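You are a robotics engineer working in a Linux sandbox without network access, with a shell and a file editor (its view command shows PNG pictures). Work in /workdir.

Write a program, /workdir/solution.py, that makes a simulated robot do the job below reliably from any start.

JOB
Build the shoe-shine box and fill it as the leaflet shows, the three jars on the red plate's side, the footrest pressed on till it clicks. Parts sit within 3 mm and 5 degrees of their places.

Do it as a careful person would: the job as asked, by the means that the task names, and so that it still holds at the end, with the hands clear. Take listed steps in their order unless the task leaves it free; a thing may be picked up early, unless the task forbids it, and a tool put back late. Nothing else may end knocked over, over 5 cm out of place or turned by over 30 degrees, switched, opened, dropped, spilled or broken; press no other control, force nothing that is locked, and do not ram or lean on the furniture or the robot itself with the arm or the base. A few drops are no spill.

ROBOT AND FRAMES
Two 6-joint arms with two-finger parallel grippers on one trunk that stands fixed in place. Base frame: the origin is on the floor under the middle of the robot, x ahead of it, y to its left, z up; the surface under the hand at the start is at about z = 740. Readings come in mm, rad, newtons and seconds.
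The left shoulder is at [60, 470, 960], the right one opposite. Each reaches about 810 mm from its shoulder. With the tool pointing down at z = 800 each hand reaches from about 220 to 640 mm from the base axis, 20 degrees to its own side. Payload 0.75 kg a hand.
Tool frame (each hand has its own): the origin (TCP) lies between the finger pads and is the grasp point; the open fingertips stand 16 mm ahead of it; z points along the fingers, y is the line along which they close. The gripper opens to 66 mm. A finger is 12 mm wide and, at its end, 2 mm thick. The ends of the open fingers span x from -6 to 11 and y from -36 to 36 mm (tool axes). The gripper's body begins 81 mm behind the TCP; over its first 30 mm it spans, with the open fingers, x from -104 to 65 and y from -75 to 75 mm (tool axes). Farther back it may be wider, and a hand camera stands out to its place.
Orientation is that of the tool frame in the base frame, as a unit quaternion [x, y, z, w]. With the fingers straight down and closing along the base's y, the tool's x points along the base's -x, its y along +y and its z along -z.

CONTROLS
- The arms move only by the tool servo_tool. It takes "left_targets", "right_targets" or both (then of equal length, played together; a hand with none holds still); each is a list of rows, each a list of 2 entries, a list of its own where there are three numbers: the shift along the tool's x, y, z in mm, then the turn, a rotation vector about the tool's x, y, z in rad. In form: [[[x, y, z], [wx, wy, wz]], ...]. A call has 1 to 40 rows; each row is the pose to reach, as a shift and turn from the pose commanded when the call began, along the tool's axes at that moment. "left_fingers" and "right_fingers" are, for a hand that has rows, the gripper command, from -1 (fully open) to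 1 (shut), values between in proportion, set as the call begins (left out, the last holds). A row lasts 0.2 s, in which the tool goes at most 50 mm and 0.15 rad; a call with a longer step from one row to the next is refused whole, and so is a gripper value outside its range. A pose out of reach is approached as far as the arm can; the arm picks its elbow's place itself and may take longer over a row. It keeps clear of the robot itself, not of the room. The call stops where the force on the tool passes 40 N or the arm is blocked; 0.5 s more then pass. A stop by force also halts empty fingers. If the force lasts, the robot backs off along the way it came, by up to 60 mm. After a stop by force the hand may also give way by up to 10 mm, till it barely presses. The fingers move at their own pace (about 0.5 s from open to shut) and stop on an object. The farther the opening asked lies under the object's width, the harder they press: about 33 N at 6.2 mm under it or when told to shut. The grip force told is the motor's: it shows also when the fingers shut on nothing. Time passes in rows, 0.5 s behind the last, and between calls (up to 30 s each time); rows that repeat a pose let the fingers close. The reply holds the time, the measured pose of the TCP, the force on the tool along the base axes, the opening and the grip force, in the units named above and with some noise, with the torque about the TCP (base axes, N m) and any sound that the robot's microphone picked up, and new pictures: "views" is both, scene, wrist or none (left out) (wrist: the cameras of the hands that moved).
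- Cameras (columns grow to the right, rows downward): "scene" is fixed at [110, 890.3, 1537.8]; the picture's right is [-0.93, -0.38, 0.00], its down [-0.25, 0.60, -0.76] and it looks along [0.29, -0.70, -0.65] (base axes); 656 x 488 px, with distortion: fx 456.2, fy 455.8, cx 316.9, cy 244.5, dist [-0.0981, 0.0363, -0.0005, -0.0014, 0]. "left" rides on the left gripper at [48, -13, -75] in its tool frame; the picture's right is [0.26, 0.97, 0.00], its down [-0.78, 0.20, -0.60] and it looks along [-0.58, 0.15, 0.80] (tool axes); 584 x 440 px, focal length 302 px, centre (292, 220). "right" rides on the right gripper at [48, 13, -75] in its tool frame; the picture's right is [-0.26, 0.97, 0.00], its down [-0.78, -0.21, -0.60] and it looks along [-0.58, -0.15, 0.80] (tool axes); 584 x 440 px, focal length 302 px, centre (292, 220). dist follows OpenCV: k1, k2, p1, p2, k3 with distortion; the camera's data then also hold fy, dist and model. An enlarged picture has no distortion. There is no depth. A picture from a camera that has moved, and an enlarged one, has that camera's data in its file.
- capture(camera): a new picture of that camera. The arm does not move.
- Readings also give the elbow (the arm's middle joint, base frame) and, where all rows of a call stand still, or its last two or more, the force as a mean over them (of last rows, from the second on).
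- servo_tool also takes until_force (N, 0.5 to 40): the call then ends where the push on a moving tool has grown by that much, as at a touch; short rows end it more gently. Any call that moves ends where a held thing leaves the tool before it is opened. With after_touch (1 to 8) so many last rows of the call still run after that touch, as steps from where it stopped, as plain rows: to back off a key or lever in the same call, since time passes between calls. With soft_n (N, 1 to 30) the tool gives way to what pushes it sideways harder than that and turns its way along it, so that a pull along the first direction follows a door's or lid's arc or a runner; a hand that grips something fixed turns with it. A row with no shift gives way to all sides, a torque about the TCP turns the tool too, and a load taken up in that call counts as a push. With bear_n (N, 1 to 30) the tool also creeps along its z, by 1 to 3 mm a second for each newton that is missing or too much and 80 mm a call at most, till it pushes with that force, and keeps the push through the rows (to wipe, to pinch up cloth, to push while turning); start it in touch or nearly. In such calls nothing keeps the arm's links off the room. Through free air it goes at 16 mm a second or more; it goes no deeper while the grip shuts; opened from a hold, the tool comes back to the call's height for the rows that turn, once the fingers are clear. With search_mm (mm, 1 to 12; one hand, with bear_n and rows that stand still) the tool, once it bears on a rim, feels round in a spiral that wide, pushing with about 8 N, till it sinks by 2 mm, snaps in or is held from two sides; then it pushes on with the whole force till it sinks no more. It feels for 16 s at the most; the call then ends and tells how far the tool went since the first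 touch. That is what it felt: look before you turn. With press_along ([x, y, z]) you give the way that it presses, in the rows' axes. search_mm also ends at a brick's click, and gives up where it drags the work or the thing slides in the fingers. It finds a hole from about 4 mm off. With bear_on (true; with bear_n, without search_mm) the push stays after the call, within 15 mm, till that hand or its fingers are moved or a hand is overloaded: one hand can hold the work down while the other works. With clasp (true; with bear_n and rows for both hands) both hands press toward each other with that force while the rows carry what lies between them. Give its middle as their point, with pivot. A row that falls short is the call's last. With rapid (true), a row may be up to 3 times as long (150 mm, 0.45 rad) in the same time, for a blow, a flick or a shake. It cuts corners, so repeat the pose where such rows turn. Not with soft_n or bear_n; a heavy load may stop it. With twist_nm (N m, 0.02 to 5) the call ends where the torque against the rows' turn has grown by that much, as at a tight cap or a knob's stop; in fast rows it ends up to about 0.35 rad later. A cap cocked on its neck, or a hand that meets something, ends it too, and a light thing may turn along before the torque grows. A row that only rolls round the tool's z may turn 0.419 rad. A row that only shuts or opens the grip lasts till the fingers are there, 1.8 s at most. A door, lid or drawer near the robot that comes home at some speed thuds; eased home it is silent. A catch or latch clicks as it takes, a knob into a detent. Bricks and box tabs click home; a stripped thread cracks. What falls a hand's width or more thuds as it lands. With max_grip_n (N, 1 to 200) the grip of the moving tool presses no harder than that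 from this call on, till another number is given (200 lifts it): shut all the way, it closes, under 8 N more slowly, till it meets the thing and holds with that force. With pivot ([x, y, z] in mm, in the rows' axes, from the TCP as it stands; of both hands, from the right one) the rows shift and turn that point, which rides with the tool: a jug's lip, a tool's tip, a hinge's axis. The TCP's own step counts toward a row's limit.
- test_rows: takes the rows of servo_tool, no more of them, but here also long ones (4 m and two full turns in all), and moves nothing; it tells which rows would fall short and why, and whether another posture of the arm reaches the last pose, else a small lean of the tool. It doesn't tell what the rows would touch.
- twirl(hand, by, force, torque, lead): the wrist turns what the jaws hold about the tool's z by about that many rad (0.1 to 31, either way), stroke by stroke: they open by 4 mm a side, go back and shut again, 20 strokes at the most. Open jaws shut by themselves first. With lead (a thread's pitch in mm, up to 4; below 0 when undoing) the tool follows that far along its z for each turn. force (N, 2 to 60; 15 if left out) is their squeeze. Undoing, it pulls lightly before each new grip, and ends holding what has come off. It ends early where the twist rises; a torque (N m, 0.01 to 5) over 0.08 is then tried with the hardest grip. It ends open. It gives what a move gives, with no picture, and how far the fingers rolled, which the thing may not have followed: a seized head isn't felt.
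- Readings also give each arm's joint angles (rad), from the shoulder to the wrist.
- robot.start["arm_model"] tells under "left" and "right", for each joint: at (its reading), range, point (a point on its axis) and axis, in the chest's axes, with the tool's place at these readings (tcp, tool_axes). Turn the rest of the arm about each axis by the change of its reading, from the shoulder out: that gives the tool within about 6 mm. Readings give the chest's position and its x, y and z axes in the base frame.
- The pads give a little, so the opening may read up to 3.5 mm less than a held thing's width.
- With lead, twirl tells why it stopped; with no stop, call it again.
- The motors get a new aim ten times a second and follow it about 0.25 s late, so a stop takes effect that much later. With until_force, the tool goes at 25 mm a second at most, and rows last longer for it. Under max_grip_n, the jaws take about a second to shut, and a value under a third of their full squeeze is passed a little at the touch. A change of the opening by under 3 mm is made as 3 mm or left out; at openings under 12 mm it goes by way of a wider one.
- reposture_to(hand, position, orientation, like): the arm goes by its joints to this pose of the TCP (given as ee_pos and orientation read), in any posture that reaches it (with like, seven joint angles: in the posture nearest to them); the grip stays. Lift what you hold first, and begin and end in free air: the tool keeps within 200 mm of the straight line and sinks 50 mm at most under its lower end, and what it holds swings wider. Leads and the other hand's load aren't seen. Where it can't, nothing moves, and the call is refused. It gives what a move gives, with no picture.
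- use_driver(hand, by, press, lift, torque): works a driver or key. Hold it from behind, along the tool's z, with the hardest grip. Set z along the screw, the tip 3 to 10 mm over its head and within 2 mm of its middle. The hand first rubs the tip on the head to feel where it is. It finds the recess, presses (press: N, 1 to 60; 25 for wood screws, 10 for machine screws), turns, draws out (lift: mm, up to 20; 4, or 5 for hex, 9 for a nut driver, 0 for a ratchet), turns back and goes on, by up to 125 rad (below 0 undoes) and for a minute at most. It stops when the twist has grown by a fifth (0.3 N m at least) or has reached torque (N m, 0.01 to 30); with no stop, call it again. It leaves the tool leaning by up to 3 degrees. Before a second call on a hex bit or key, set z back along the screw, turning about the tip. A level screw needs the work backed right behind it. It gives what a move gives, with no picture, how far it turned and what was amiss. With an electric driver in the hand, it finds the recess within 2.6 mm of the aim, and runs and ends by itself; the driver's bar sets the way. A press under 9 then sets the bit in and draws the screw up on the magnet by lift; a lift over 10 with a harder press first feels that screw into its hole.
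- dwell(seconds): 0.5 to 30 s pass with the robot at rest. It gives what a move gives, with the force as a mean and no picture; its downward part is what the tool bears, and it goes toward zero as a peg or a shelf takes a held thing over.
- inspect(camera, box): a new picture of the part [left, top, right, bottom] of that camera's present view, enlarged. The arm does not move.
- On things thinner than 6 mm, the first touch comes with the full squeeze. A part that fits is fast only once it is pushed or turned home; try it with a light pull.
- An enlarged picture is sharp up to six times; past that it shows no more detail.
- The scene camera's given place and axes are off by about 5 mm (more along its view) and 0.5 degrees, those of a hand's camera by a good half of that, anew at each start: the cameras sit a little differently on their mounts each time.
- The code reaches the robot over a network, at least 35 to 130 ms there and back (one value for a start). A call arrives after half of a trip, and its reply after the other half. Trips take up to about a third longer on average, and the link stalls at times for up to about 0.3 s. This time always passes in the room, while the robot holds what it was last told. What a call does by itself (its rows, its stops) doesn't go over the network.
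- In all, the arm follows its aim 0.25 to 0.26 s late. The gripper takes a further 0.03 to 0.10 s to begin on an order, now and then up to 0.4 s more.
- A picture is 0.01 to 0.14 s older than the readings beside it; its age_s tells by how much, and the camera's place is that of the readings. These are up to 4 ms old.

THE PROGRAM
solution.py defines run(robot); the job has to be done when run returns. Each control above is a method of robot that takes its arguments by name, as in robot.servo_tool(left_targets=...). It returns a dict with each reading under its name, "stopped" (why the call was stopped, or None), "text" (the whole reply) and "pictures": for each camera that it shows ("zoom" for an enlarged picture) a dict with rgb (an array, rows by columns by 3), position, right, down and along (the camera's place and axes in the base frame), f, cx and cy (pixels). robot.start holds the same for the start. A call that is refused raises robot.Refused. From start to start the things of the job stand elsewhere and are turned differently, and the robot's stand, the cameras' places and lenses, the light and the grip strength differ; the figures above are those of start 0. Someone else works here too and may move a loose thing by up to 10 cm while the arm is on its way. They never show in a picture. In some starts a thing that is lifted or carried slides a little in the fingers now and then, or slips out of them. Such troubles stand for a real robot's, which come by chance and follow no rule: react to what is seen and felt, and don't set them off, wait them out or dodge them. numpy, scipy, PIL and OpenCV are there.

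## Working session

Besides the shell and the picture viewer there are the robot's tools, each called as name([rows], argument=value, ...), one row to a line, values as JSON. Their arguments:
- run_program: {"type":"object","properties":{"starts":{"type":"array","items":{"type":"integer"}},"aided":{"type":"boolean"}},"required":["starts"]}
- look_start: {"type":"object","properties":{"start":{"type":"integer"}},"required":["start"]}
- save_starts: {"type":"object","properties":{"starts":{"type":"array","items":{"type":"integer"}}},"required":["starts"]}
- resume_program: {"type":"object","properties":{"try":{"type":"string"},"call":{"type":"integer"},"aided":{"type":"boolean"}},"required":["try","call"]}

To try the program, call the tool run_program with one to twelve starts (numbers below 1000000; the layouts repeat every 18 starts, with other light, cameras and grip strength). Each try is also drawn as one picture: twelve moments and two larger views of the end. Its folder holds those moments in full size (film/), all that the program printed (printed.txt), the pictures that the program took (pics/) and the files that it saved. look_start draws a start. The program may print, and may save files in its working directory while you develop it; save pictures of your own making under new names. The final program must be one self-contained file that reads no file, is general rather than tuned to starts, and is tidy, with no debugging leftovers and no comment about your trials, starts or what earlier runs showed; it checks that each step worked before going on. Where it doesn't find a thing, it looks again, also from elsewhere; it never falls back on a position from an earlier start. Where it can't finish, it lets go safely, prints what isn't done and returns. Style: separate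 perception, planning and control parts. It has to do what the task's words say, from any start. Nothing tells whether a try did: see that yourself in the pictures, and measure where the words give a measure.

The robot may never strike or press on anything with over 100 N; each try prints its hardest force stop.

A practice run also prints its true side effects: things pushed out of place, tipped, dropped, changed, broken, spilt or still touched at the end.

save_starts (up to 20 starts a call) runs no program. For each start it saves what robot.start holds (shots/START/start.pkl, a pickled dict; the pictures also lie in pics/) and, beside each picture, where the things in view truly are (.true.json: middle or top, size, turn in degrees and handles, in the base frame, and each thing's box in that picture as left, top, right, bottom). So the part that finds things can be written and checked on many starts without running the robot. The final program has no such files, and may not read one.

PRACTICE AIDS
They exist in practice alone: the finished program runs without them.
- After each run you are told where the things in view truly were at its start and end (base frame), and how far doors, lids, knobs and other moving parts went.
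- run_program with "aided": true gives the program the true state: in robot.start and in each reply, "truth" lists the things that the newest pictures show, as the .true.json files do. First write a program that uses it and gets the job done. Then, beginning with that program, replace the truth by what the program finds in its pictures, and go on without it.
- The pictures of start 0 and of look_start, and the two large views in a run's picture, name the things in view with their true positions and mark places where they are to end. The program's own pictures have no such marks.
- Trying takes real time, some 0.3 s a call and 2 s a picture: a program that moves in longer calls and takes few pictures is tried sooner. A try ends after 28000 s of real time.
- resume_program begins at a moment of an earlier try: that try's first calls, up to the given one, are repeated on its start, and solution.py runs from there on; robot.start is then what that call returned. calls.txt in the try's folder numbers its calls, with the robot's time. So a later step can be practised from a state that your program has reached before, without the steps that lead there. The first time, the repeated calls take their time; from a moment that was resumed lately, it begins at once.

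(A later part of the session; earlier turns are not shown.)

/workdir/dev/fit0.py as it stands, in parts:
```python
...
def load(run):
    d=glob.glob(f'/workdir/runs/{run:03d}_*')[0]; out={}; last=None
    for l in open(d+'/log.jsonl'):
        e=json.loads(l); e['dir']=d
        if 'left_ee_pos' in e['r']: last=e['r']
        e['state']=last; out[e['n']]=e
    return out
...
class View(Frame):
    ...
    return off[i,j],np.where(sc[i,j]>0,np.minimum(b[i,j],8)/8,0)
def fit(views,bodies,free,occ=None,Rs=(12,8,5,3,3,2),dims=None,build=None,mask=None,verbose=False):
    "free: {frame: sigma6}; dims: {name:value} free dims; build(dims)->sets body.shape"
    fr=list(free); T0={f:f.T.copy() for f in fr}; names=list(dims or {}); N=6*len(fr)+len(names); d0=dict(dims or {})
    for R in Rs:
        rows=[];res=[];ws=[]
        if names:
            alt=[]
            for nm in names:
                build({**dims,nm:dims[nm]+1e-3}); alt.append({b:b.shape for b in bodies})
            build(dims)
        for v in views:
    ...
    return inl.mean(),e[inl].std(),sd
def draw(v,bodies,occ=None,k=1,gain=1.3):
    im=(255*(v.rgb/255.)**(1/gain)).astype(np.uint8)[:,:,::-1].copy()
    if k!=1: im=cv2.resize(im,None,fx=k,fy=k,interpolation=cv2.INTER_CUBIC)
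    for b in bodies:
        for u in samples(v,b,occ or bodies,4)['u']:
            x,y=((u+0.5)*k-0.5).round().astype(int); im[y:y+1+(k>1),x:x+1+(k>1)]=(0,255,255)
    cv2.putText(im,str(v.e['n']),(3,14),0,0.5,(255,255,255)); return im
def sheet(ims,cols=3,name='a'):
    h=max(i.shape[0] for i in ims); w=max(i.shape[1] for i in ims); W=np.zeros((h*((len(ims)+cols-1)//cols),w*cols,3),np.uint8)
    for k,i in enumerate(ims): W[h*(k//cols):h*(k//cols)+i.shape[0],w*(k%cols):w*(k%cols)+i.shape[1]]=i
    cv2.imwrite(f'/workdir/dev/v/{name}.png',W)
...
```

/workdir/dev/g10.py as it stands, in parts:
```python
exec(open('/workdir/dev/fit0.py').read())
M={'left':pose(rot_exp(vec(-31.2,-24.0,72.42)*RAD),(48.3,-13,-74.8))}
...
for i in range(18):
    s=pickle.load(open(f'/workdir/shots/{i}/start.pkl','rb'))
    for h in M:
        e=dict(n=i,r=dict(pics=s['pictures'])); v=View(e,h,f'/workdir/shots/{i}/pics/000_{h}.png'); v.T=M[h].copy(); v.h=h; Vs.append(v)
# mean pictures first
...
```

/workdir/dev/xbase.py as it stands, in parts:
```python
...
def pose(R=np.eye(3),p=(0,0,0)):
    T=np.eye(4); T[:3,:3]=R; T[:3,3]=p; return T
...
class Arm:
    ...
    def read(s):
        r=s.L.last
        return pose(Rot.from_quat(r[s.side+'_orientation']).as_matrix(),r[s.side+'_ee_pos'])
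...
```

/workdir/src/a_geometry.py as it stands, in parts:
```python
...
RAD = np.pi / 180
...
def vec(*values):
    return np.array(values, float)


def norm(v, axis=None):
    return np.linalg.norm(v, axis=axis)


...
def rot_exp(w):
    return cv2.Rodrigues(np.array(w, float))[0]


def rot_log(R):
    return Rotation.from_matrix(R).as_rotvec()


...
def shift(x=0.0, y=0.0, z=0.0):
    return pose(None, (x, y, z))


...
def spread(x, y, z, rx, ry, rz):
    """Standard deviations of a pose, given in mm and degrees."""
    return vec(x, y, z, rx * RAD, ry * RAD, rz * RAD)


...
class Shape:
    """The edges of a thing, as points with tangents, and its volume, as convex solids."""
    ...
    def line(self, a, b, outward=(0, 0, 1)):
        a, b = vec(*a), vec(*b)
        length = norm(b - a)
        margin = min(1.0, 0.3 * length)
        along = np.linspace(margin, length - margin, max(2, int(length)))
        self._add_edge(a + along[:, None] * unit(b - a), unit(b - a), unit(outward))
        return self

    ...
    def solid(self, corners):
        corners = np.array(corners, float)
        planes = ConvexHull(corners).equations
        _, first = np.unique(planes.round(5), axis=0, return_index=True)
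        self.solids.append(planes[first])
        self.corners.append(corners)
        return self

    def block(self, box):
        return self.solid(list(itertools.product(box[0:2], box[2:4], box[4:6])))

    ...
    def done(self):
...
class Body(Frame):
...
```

View /workdir/dev/v/a.png

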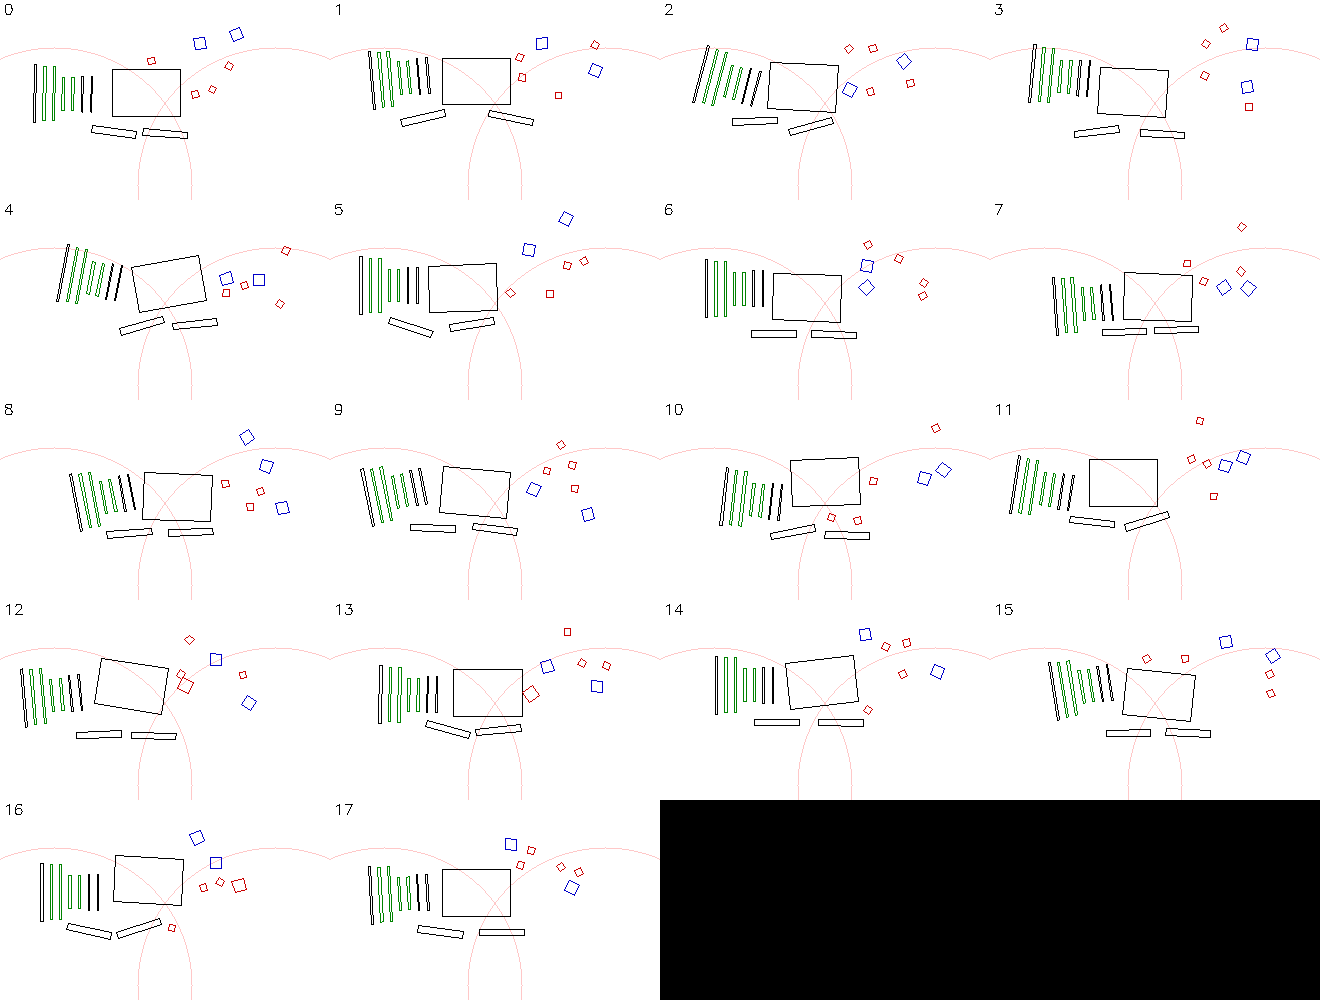

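```bash
cd /workdir; python3 - <<'E'
import cv2,numpy as np
ims=[]
for s in range(18):
    im=cv2.imread(f'shots/{s}/pics/000_right.png'); im=cv2.resize(im,None,fx=.55,fy=.55,interpolation=cv2.INTER_AREA); cv2.putText(im,str(s),(3,14),0,0.5,(0,255,255)); ims.append(im)
W=np.vstack([np.hstack(ims[i:i+5]+[np.zeros_like(ims[0])]*(5-len(ims[i:i+5]))) for i in range(0,18,5)])
cv2.imwrite('dev/v/a.png',W)
ims=[]
for s in range(18):
    im=cv2.imread(f'shots/{s}/pics/000_left.png'); im=cv2.resize(im,None,fx=.55,fy=.55,interpolation=cv2.INTER_AREA); cv2.putText(im,str(s),(3,14),0,0.5,(0,255,255)); ims.append(im)
W=np.vstack([np.hstack(ims[i:i+5]+[np.zeros_like(ims[0])]*(5-len(ims[i:i+5]))) for i in range(0,18,5)])
cv2.imwrite('dev/v/b.png',W)
E
```

```text
(no output)
```

View /workdir/dev/v/a.png

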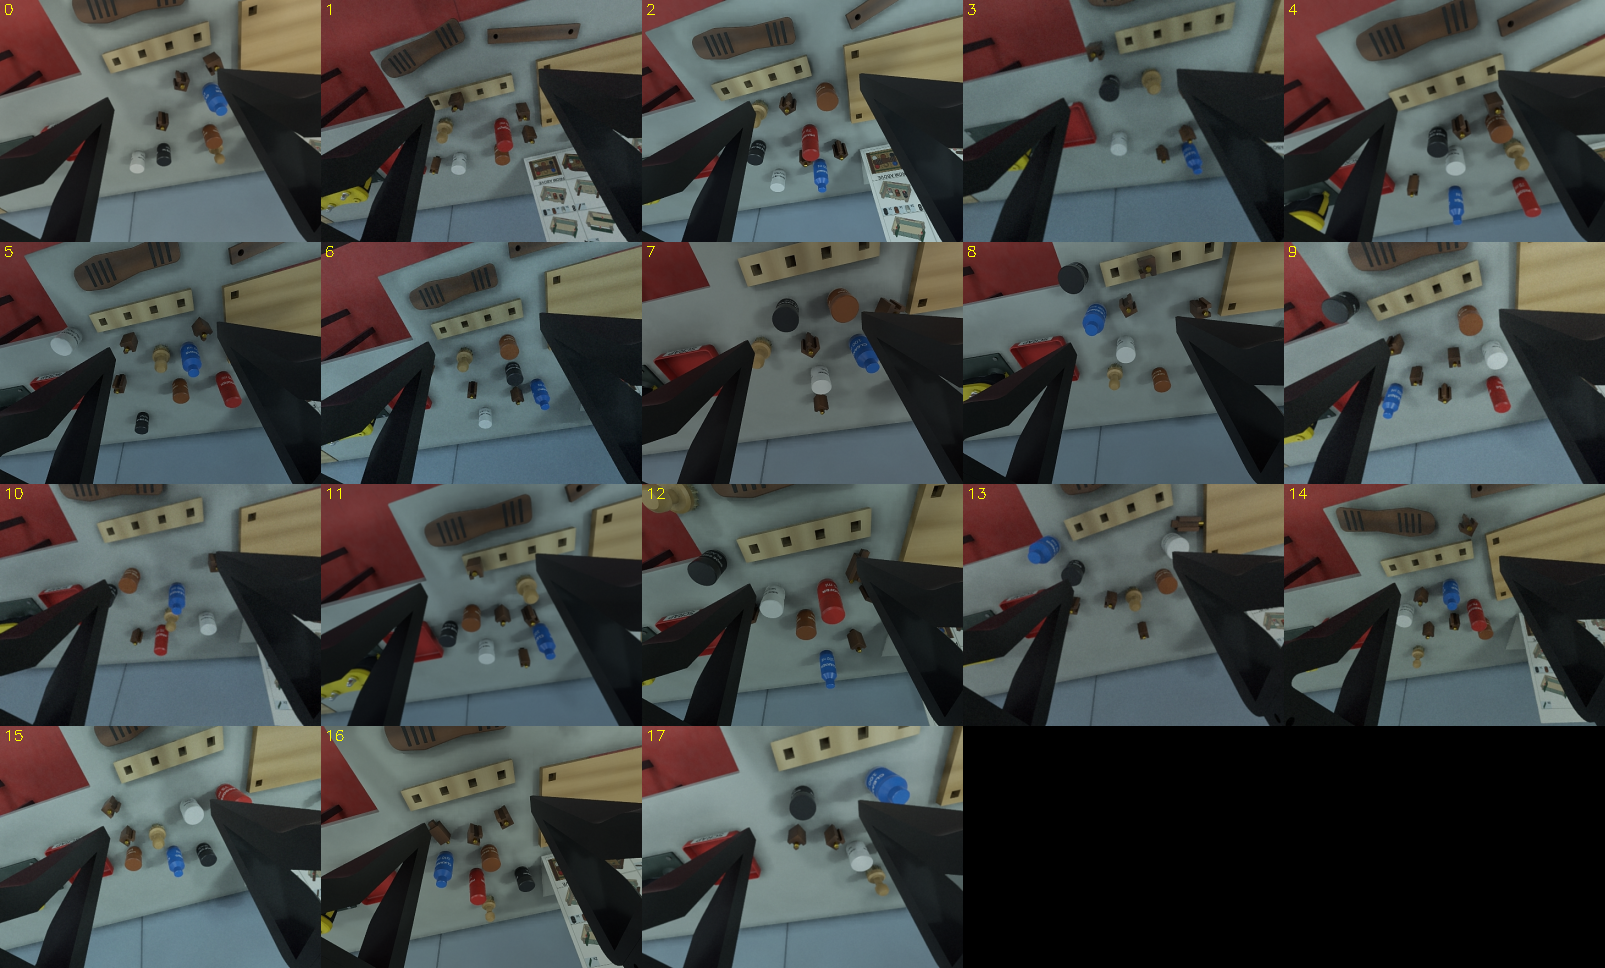

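View /workdir/dev/v/b.png

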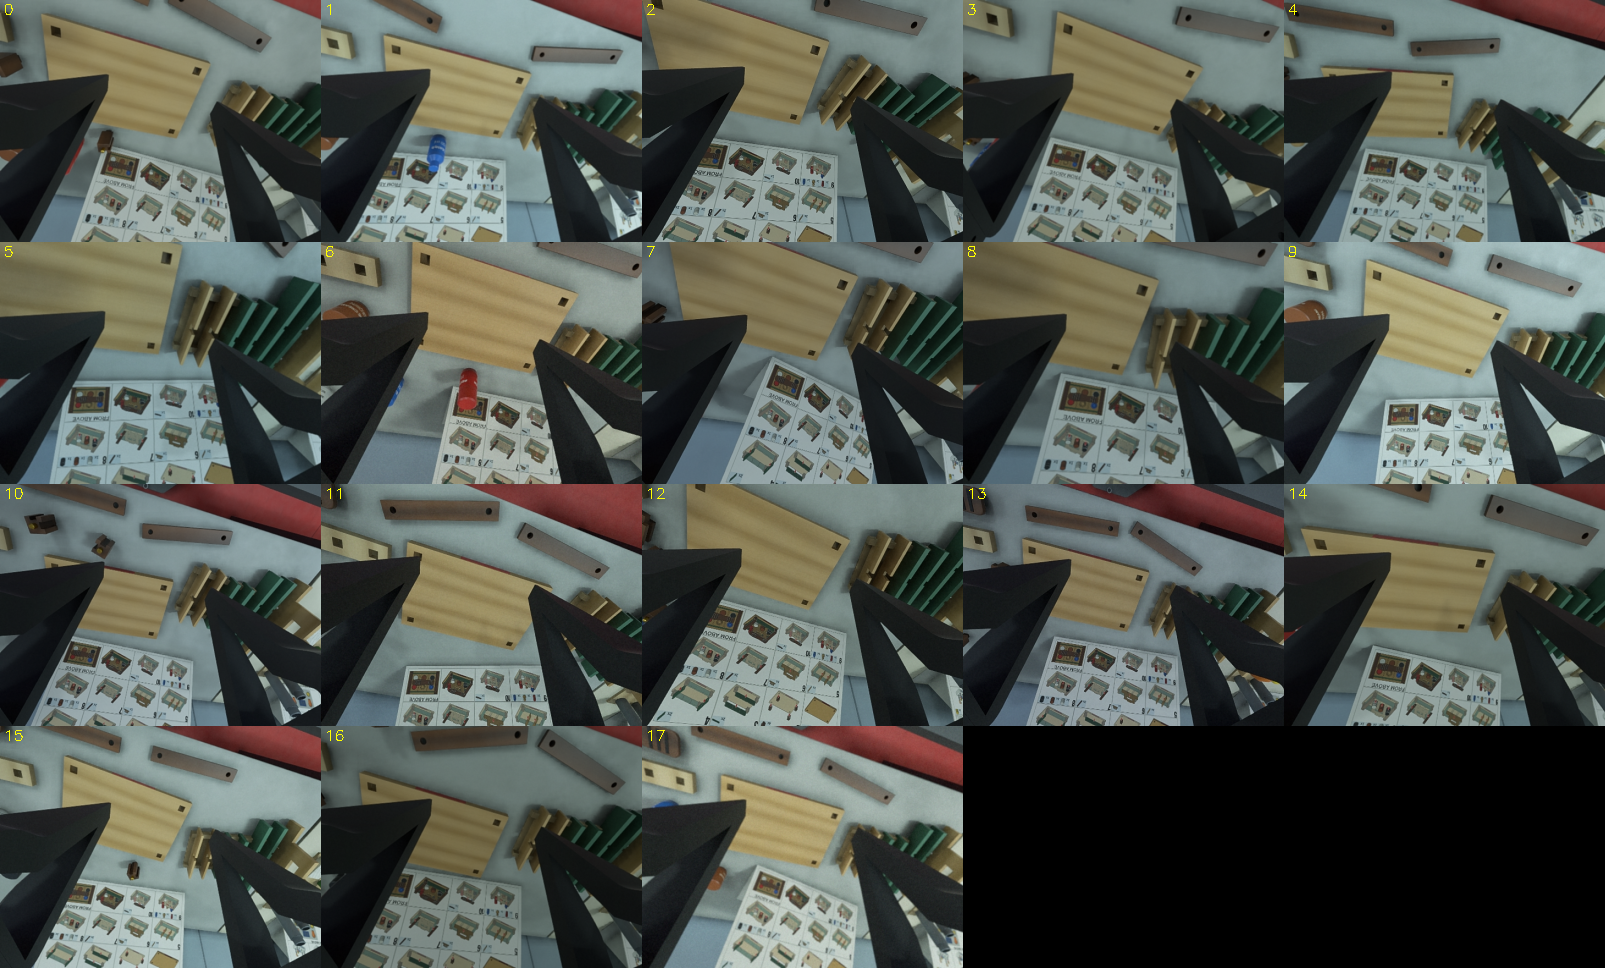

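```bash
cd /workdir; python3 - <<'E'
import pickle,json,glob,numpy as np
for s in range(18):
    d=pickle.load(open(f'shots/{s}/start.pkl','rb'))
    print(s,[(c,round(p['f'],1),p['cx'],p['cy'],p.get('dist')) for c,p in d['pictures'].items() if c!='scene'],d['chest position'])
print({k:v for k,v in d.items() if k not in('pictures','text','arm_model')})
print({k:v for k,v in d['pictures']['scene'].items() if k!='rgb'})
n=0
for l in open(glob.glob('runs/010_*')[0]+'/log.jsonl'):
    e=json.loads(l)
    if e['call'] in('inspect','capture'):
        print(e['n'],e['kw'],e['r']['pics']); n+=1
        if n>3: break
E
python3 dev/g10.py
```

```text
0 [('right', 302.1, 292.0, 220.0, None), ('left', 302.1, 292.0, 220.0, None)] [-0.1, -0.1, 960.0]
1 [('right', 302.1, 292.0, 220.0, None), ('left', 302.1, 292.0, 220.0, None)] [0.0, 0.0, 960.1]
2 [('right', 302.1, 292.0, 220.0, None), ('left', 302.1, 292.0, 220.0, None)] [0.1, 0.1, 959.9]
3 [('right', 302.1, 292.0, 220.0, None), ('left', 302.1, 292.0, 220.0, None)] [0.1, -0.0, 960.2]
4 [('right', 302.1, 292.0, 220.0, None), ('left', 302.1, 292.0, 220.0, None)] [-0.1, -0.0, 960.0]
5 [('right', 302.1, 292.0, 220.0, None), ('left', 302.1, 292.0, 220.0, None)] [0.0, 0.1, 960.0]
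6 [('right', 302.1, 292.0, 220.0, None), ('left', 302.1, 292.0, 220.0, None)] [-0.1, -0.2, 960.1]
7 [('right', 302.1, 292.0, 220.0, None), ('left', 302.1, 292.0, 220.0, None)] [0.1, -0.1, 960.0]
8 [('right', 302.1, 292.0, 220.0, None), ('left', 302.1, 292.0, 220.0, None)] [-0.2, -0.1, 960.0]
9 [('right', 302.1, 292.0, 220.0, None), ('left', 302.1, 292.0, 220.0, None)] [0.3, -0.1, 960.0]
10 [('right', 302.1, 292.0, 220.0, None), ('left', 302.1, 292.0, 220.0, None)] [0.2, 0.0, 959.9]
11 [('right', 302.1, 292.0, 220.0, None), ('left', 302.1, 292.0, 220.0, None)] [-0.2, 0.0, 959.9]
12 [('right', 302.1, 292.0, 220.0, None), ('left', 302.1, 292.0, 220.0, None)] [0.0, 0.0, 960.1]
13 [('right', 302.1, 292.0, 220.0, None), ('left', 302.1, 292.0, 220.0, None)] [0.3, 0.2, 959.9]
14 [('right', 302.1, 292.0, 220.0, None), ('left', 302.1, 292.0, 220.0, None)] [-0.1, 0.2, 959.9]
15 [('right', 302.1, 292.0, 220.0, None), ('left', 302.1, 292.0, 220.0, None)] [0.1, 0.0, 959.9]
16 [('right', 302.1, 292.0, 220.0, None), ('left', 302.1, 292.0, 220.0, None)] [0.1, -0.0, 960.1]
17 [('right', 302.1, 292.0, 220.0, None), ('left', 302.1, 292.0, 220.0, None)] [0.1, -0.3, 960.1]
{'stopped': None, 't': 0.0, 'left_ee_pos': [279.5, 78.3, 1067.1], 'left_orientation': [0.0, 1.0, 0.005, -0.003], 'left_ft_force': [0.1, -0.4, -0.1], 'left_wrist_torque': [0.03, 0.0, -0.05], 'left_finger_gap': 66.0, 'left_grasp_force': 0.1, 'left_joint angles': [1.059, 0.333, 0.0, 1.094, 0.0, 1.726, 1.059], 'left_elbow': [135.2, 334.8, 1224.0], 'right_ee_pos': [408.3, -309.3, 996.3], 'right_orientation': [-0.001, 1.0, -0.002, -0.004], 'right_ft_force': [-0.2, -0.8, -0.7], 'right_wrist_torque': [-0.03, 0.02, 0.03], 'right_finger_gap': 66.0, 'right_grasp_force': 0.0, 'right_joint angles': [0.431, 0.106, 0.0, 1.653, 0.002, 1.393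, 0.429], 'right_elbow': [142.9, -432.0, 1252.1], 'chest position': [0.1, -0.3, 960.1], 'chest axes': [[1.0, 0.0, 0.0], [0.0, 1.0, 0.0], [0.0, 0.0, 1.0]]}
{'position': array([ 319. ,  890.9, 1442.4]), 'right': array([-0.9751, -0.2217,  0.    ]), 'down': array([-0.1418,  0.624 , -0.7685]), 'along': array([ 0.1703, -0.7493, -0.6399]), 'f': 430.4, 'cx': 316.9, 'cy': 244.5, 'fy': 430.0, 'dist': array([-0.0981,  0.0363, -0.0005, -0.0014,  0.    ]), 'model': 'radial', 'age_s': 0.022}
3 {'camera': 'scene'} {'scene': {'position': [-221.6, -450.1, 1400.2], 'right': [0.6657, -0.7462, 0.0], 'down': [-0.4433, -0.3955, -0.8044], 'along': [0.6003, 0.5355, -0.5941], 'f': 482.8, 'cx': 316.9, 'cy': 244.5, 'fy': 482.3, 'dist': [-0.0981, 0.0363, -0.0005, -0.0014, 0.0], 'model': 'radial', 'age_s': 0.049}}
4 {'camera': 'scene', 'box': [402, 221, 511, 303]} {'zoom': {'position': [-221.6, -450.1, 1400.2], 'right': [0.6657, -0.7462, 0.0], 'down': [-0.4433, -0.3955, -0.8044], 'along': [0.6003, 0.5355, -0.5941], 'f': 2819.4, 'cx': -499.3, 'cy': 139.9, 'age_s': 0.082}}
5 {'camera': 'scene', 'box': [465, 179, 574, 261]} {'zoom': {'position': [-221.6, -450.1, 1400.2], 'right': [0.6657, -0.7462, 0.0], 'down': [-0.4433, -0.3955, -0.8044], 'along': [0.6003, 0.5355, -0.5941], 'f': 2745.6, 'cx': -851.3, 'cy': 387.4, 'age_s': 0.105}}
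6 {'camera': 'scene', 'box': [450, 257, 559, 339]} {'zoom': {'position': [-221.6, -450.1, 1400.2], 'right': [0.6657, -0.7462, 0.0], 'down': [-0.4433, -0.3955, -0.8044], 'along': [0.6003, 0.5355, -0.5941], 'f': 2749.8, 'cx': -764.5, 'cy': -69.0, 'age_s': 0.061}}
[[  0.256  -0.775  -0.577  48.3  ]
 [  0.967   0.205   0.153 -13.   ]
 [ -0.     -0.597   0.802 -74.8  ]
 [  0.      0.      0.      1.   ]]
[-25.705 -33.416 100.795]
```

View /workdir/dev/v/a.png

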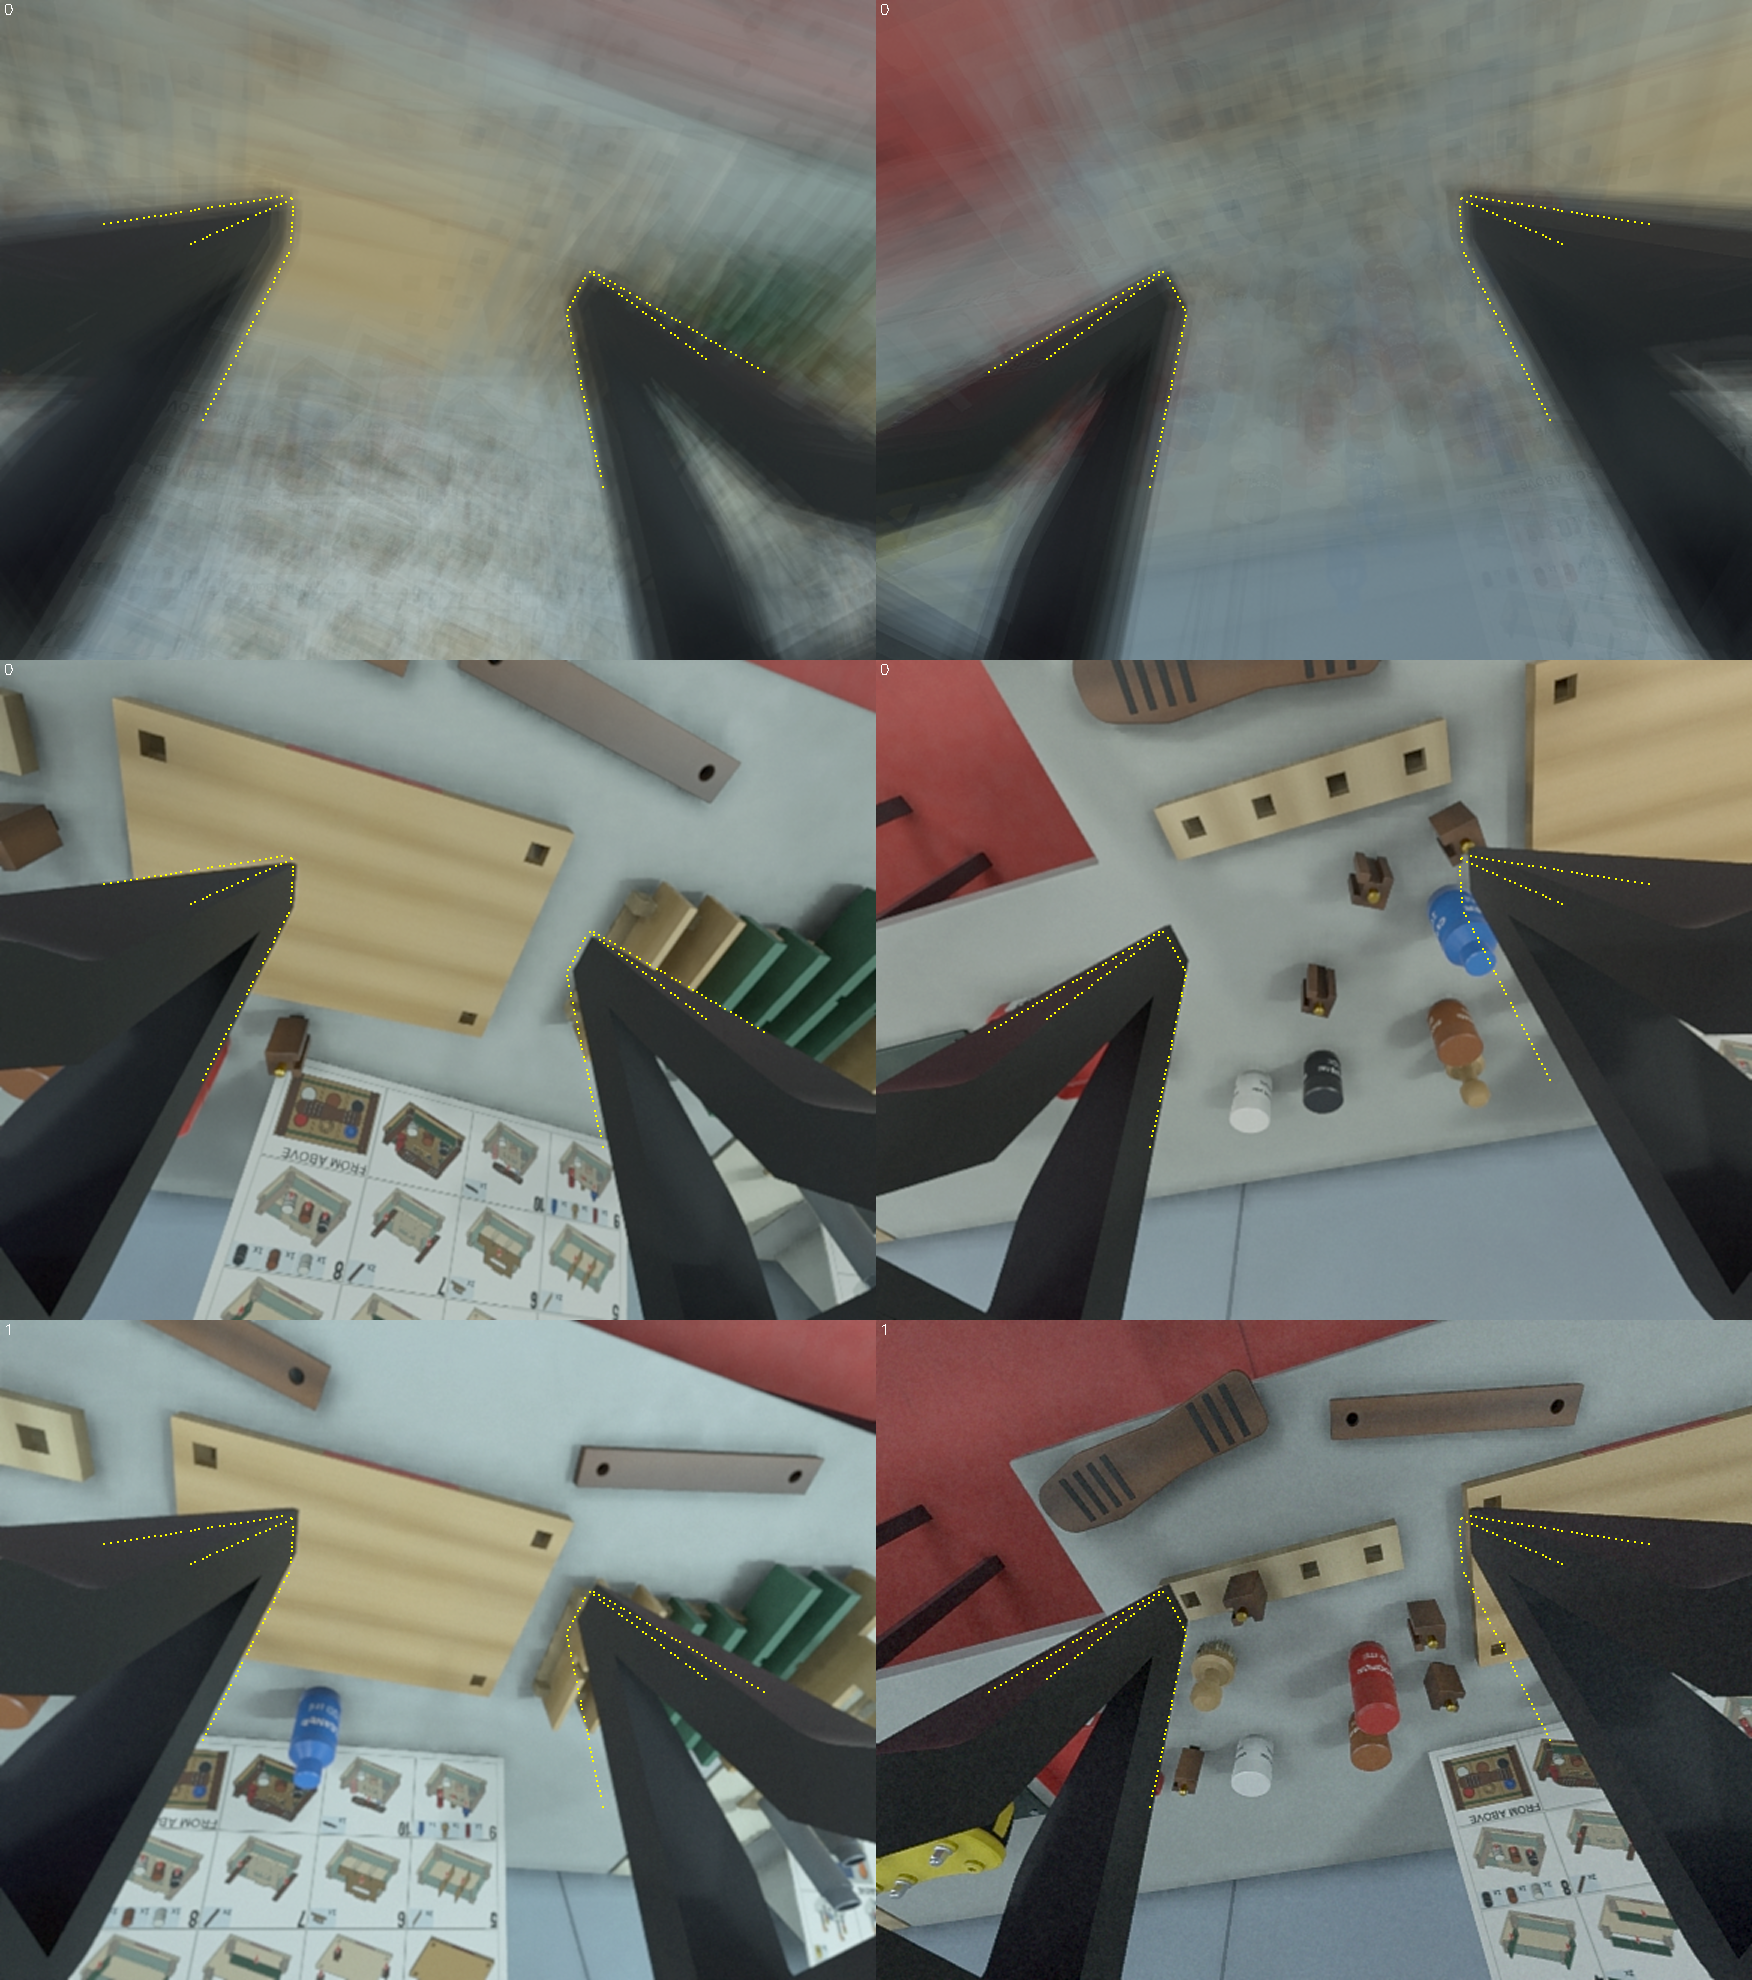

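```bash
cd /workdir; cat > dev/g11.py <<'E'
exec(open('/workdir/dev/fit0.py').read())
M={'left':pose(rot_exp(vec(-31.2,-24.0,72.42)*RAD),(48.3,-13,-74.8))}
S=np.diag([1,-1,1.]); M['right']=pose(S@M['left'][:3,:3]@np.diag([-1,1,1.]),(48.3,13,-74.8))
D=dict(a0=-4,a1=8,b0=-16,b1=17,i0=0,i1=3,t0=2,o1=13,zt=16)
def finger(d,s):
    sh=Shape(); A=[(d['a0'],d['i0'],d['zt']),(d['a1'],d['i0'],d['zt']),(d['a1'],d['t0'],d['zt']),(d['a0'],d['t0'],d['zt'])]
    B=[(d['b0'],d['i1'],-25),(d['b1'],d['i1'],-25),(d['b1'],d['o1'],-25),(d['b0'],d['o1'],-25)]
    A=np.array(A)*[1,s,1]; B=np.array(B)*[1,s,1]; c=A.mean(0)
    for k in (0,2): sh.line(A[k],B[k]+0.3*(B[k]-A[k]),A[k]-c)
    sh.line(A[0],A[1],(0,0,1))
    return sh.solid(np.r_[A,B]).done()
Fs=[Body(finger(D,s),shift(0,33*s,0)) for s in (-1,1)]
def build(d):
    for b,s in zip(Fs,(-1,1)): b.shape=finger({**D,**d},s)
Vs=[]
for i in range(18):
    s=pickle.load(open(f'/workdir/shots/{i}/start.pkl','rb'))
    for h in M:
        e=dict(n=i,r=dict(pics=s['pictures'])); v=View(e,h,f'/workdir/shots/{i}/pics/000_{h}.png'); v.T=M[h].copy(); v.h=h; Vs.append(v)
        v.img=np.minimum(v.img,90)*1.5
def peaks(v,S,R,minstr=1.5):
    s=np.arange(-R-1,R+1.01,0.5); U=(S['u'][:,None]+s[None,:,None]*S['n'][:,None]).astype(np.float32)
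    if not hasattr(v,'im2'): v.im2=cv2.GaussianBlur(v.rgb.astype(np.float32),(0,0),0.7)
    acc=cv2.remap(v.im2,U[...,0],U[...,1],cv2.INTER_CUBIC,borderMode=cv2.BORDER_REPLICATE)
    g=norm(acc[:,2:]-acc[:,:-2],2); s=s[1:-1]
    dark=cv2.erode(acc.max(2),np.ones((1,11)))[:,2:-2]<62
    a,b,c=g[:,:-2],g[:,1:-1],g[:,2:]; pk=(b>a)&(b>=c)&(b>12)&dark
    off=s[1:-1]+0.25*(a-c)/np.minimum(a-2*b+c,-1e-6)
    sc=np.where(pk,np.sqrt(np.minimum(b,40))*np.exp(-0.5*(s[1:-1]/(0.9*R))**2),0); j=sc.argmax(1); i=np.arange(len(j))
    return off[i,j],np.where(sc[i,j]>0,1.,0)
none=[Body(Shape().block((0,1,0,1,900,901)).done())]
for v in Vs: fit([v],Fs,{v:spread(2,2,2,.3,.3,.3)},occ=none,Rs=(20,12,8,5))
T1={v:v.T.copy() for v in Vs}
d={k:D[k] for k in('a0','a1','b0','b1','i1','o1','t0')}
import types
src=open('/workdir/dev/fit0.py').read(); src=src[src.index('def fit('):src.index('def draw(')].replace("T0={f:f.T.copy() for f in fr}","T0={f:M[f.h] for f in fr}")
exec(src)
print(fit(Vs,Fs,{v:spread(2,2,2,.3,.3,.3) for v in Vs},occ=none,Rs=(5,5,4,3,3,2,2),dims=d,build=build,verbose=True)[:2])
for h in M:
    E=np.array([np.r_[v.T[:3,3]-M[h][:3,3],rot_log(v.T[:3,:3]@M[h][:3,:3].T)/RAD] for v in Vs if v.h==h]); print(h,E.mean(0),E.std(0))
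print([round(fit([v],Fs,{v:spread(2,2,2,.3,.3,.3)},occ=none,Rs=(2,))[0],2) for v in Vs])
sheet([draw(v,Fs,occ=none)[100:] for v in Vs[:4]],2,'a')
E
python3 dev/g11.py
```

```text
5 5828 0.91 0.16
5 5836 0.91 0.16
4 5798 0.92 0.16
3 5801 0.92 0.16
3 5800 0.92 0.16
2 5799 0.92 0.16
2 5799 0.92 0.16
{'a0': (-1.54, 0.34), 'a1': (8.25, 0.36), 'b0': (-15.57, 0.4), 'b1': (16.89, 0.38), 'i1': (3.72, 0.12), 'o1': (18.86, 0.64), 't0': (2.16, 0.47)}
(np.float64(0.9189515433695464), np.float64(0.15909238553677457))
left [-0.058  0.349  0.959 -0.021  0.06   0.015] [2.24  1.562 2.389 0.129 0.165 0.205]
right [-0.018 -0.497  0.225 -0.033 -0.042  0.037] [2.134 1.303 2.733 0.116 0.144 0.181]
[np.float64(0.91), np.float64(0.98), np.float64(0.9), np.float64(0.98), np.float64(0.91), np.float64(0.98), np.float64(0.87), np.float64(0.95), np.float64(0.82), np.float64(0.99), np.float64(0.9), np.float64(0.98), np.float64(0.91), np.float64(0.99), np.float64(0.91), np.float64(0.92), np.float64(0.82), np.float64(0.99), np.float64(0.92), np.float64(0.96), np.float64(0.84), np.float64(0.83), np.float64(0.94), np.float64(1.0), np.float64(0.91), np.float64(0.87), np.float64(0.87), np.float64(0.86), np.float64(0.9), np.float64(0.97), np.float64(0.88), np.float64(0.97), np.float64(0.84), np.float64(0.99), np.float64(0.9), np.float64(0.92)]
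```

View /workdir/dev/v/a.png

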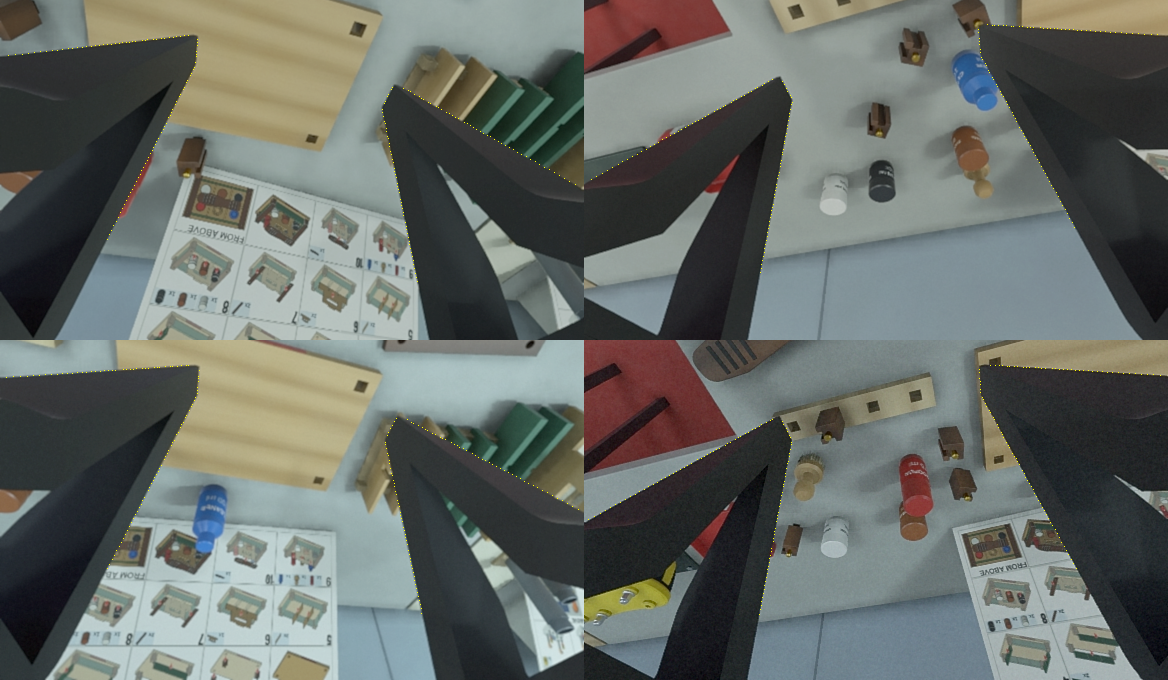

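```bash
cd /workdir
cat > dev/c4.py <<'E'
import cv2,numpy as np
H=np.zeros((400,500,3)); N=np.zeros((400,500)); H2=np.zeros((400,500,3)); N2=np.zeros((400,500))
for s in range(18):
  for h in('left','right'):
    im=cv2.imread(f'/workdir/shots/{s}/pics/000_{h}.png')[:,:,::-1].astype(np.float32); g=cv2.GaussianBlur(im,(0,0),1.0); L=np.log(g+8)
    top=L[:200].reshape(-1,3); k=(np.ptp(top,axis=1)<0.3)&(top.mean(1)>np.log(70)); t=np.median(top[k],0)
    noise=np.median(np.abs(im-cv2.GaussianBlur(im,(0,0),1.5))[:200])*1.48
    print(s,h,(np.exp(t)-8).round(),round(float(noise),1),end='; ')
    L-=t; a=L[...,0]-L[...,1]; b=L[...,1]-L[...,2]; v=L.max(2)
    flat=np.linalg.norm(cv2.morphologyEx(L,cv2.MORPH_GRADIENT,np.ones((3,3))),axis=2)<0.15
    x=((a+1)*200).astype(int).clip(0,499); y=((1-b)*200).astype(int).clip(0,399); c=np.exp(L)*150
    np.add.at(H,(y[flat],x[flat]),c[flat]); np.add.at(N,(y[flat],x[flat]),1)
    y=((0.6-v)*150).astype(int).clip(0,399)
    np.add.at(H2,(y[flat],x[flat]),c[flat]); np.add.at(N2,(y[flat],x[flat]),1)
out=[]
for H,N,y0,k in((H,N,200,200),(H2,N2,90,150)):
    I=H/np.maximum(N,1)[...,None]; w=np.clip(np.log1p(N)/3,0,1)[...,None]; I=(I*w+255*(1-w)).clip(0,255).astype(np.uint8)[:,:,::-1].copy()
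    for x in np.arange(-1,1.5,.25): cv2.line(I,(int((x+1)*200),0),(int((x+1)*200),399),(200,0,200) if x==0 else (200,200,200),1)
    for y in np.arange(-2,1.1,.25): cv2.line(I,(0,int(y0-y*k)),(499,int(y0-y*k)),(200,0,200) if y==0 else (200,200,200),1)
    out.append(I)
cv2.imwrite('/workdir/dev/v/a.png',np.hstack(out))
E
python3 dev/c4.py
```

```text
0 left [122. 138. 134.] 0.9; 0 right [118. 127. 120.] 1.1; 1 left [137. 160. 159.] 1.2; 1 right [ 98. 110. 109.] 2.2; 2 left [110. 127. 125.] 1.1; 2 right [106. 124. 119.] 1.1; 3 left [114. 130. 127.] 0.8; 3 right [ 98. 111. 106.] 2.3; 4 left [121. 143. 142.] 1.2; 4 right [103. 115. 107.] 1.2; 5 left [120. 139. 113.] 1.3; 5 right [ 88. 104. 100.] 1.5; 6 left [122. 133. 126.] 2.4; 6 right [100. 118. 103.] 2.4; 7 left [ 96. 111. 111.] 1.0; 7 right [ 93. 101.  95.] 1.0; 8 left [102. 120. 119.] 1.1; 8 right [ 95. 107. 104.] 1.1; 9 left [145. 165. 162.] 1.7; 9 right [116. 129. 120.] 2.6; 10 left [109. 126. 128.] 1.2; 10 right [106. 119. 117.] 2.3; 11 left [121. 137. 131.] 2.2; 11 right [ 93. 108. 105.] 0.8; 12 left [115. 131. 126.] 1.8; 12 right [ 89. 102.  94.] 1.2; 13 left [106. 121. 123.] 1.8; 13 right [ 97. 107. 102.] 2.0; 14 left [107. 124. 120.] 1.1; 14 right [ 95. 108. 100.] 2.3; 15 left [135. 154. 150.] 1.6; 15 right [125. 143. 132.] 1.9; 16 left [ 92. 106. 102.] 1.0; 16 right [104. 117. 109.] 1.0; 17 left [150. 165. 157.] 2.7; 17 right [124. 140. 132.] 1.3; 
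```

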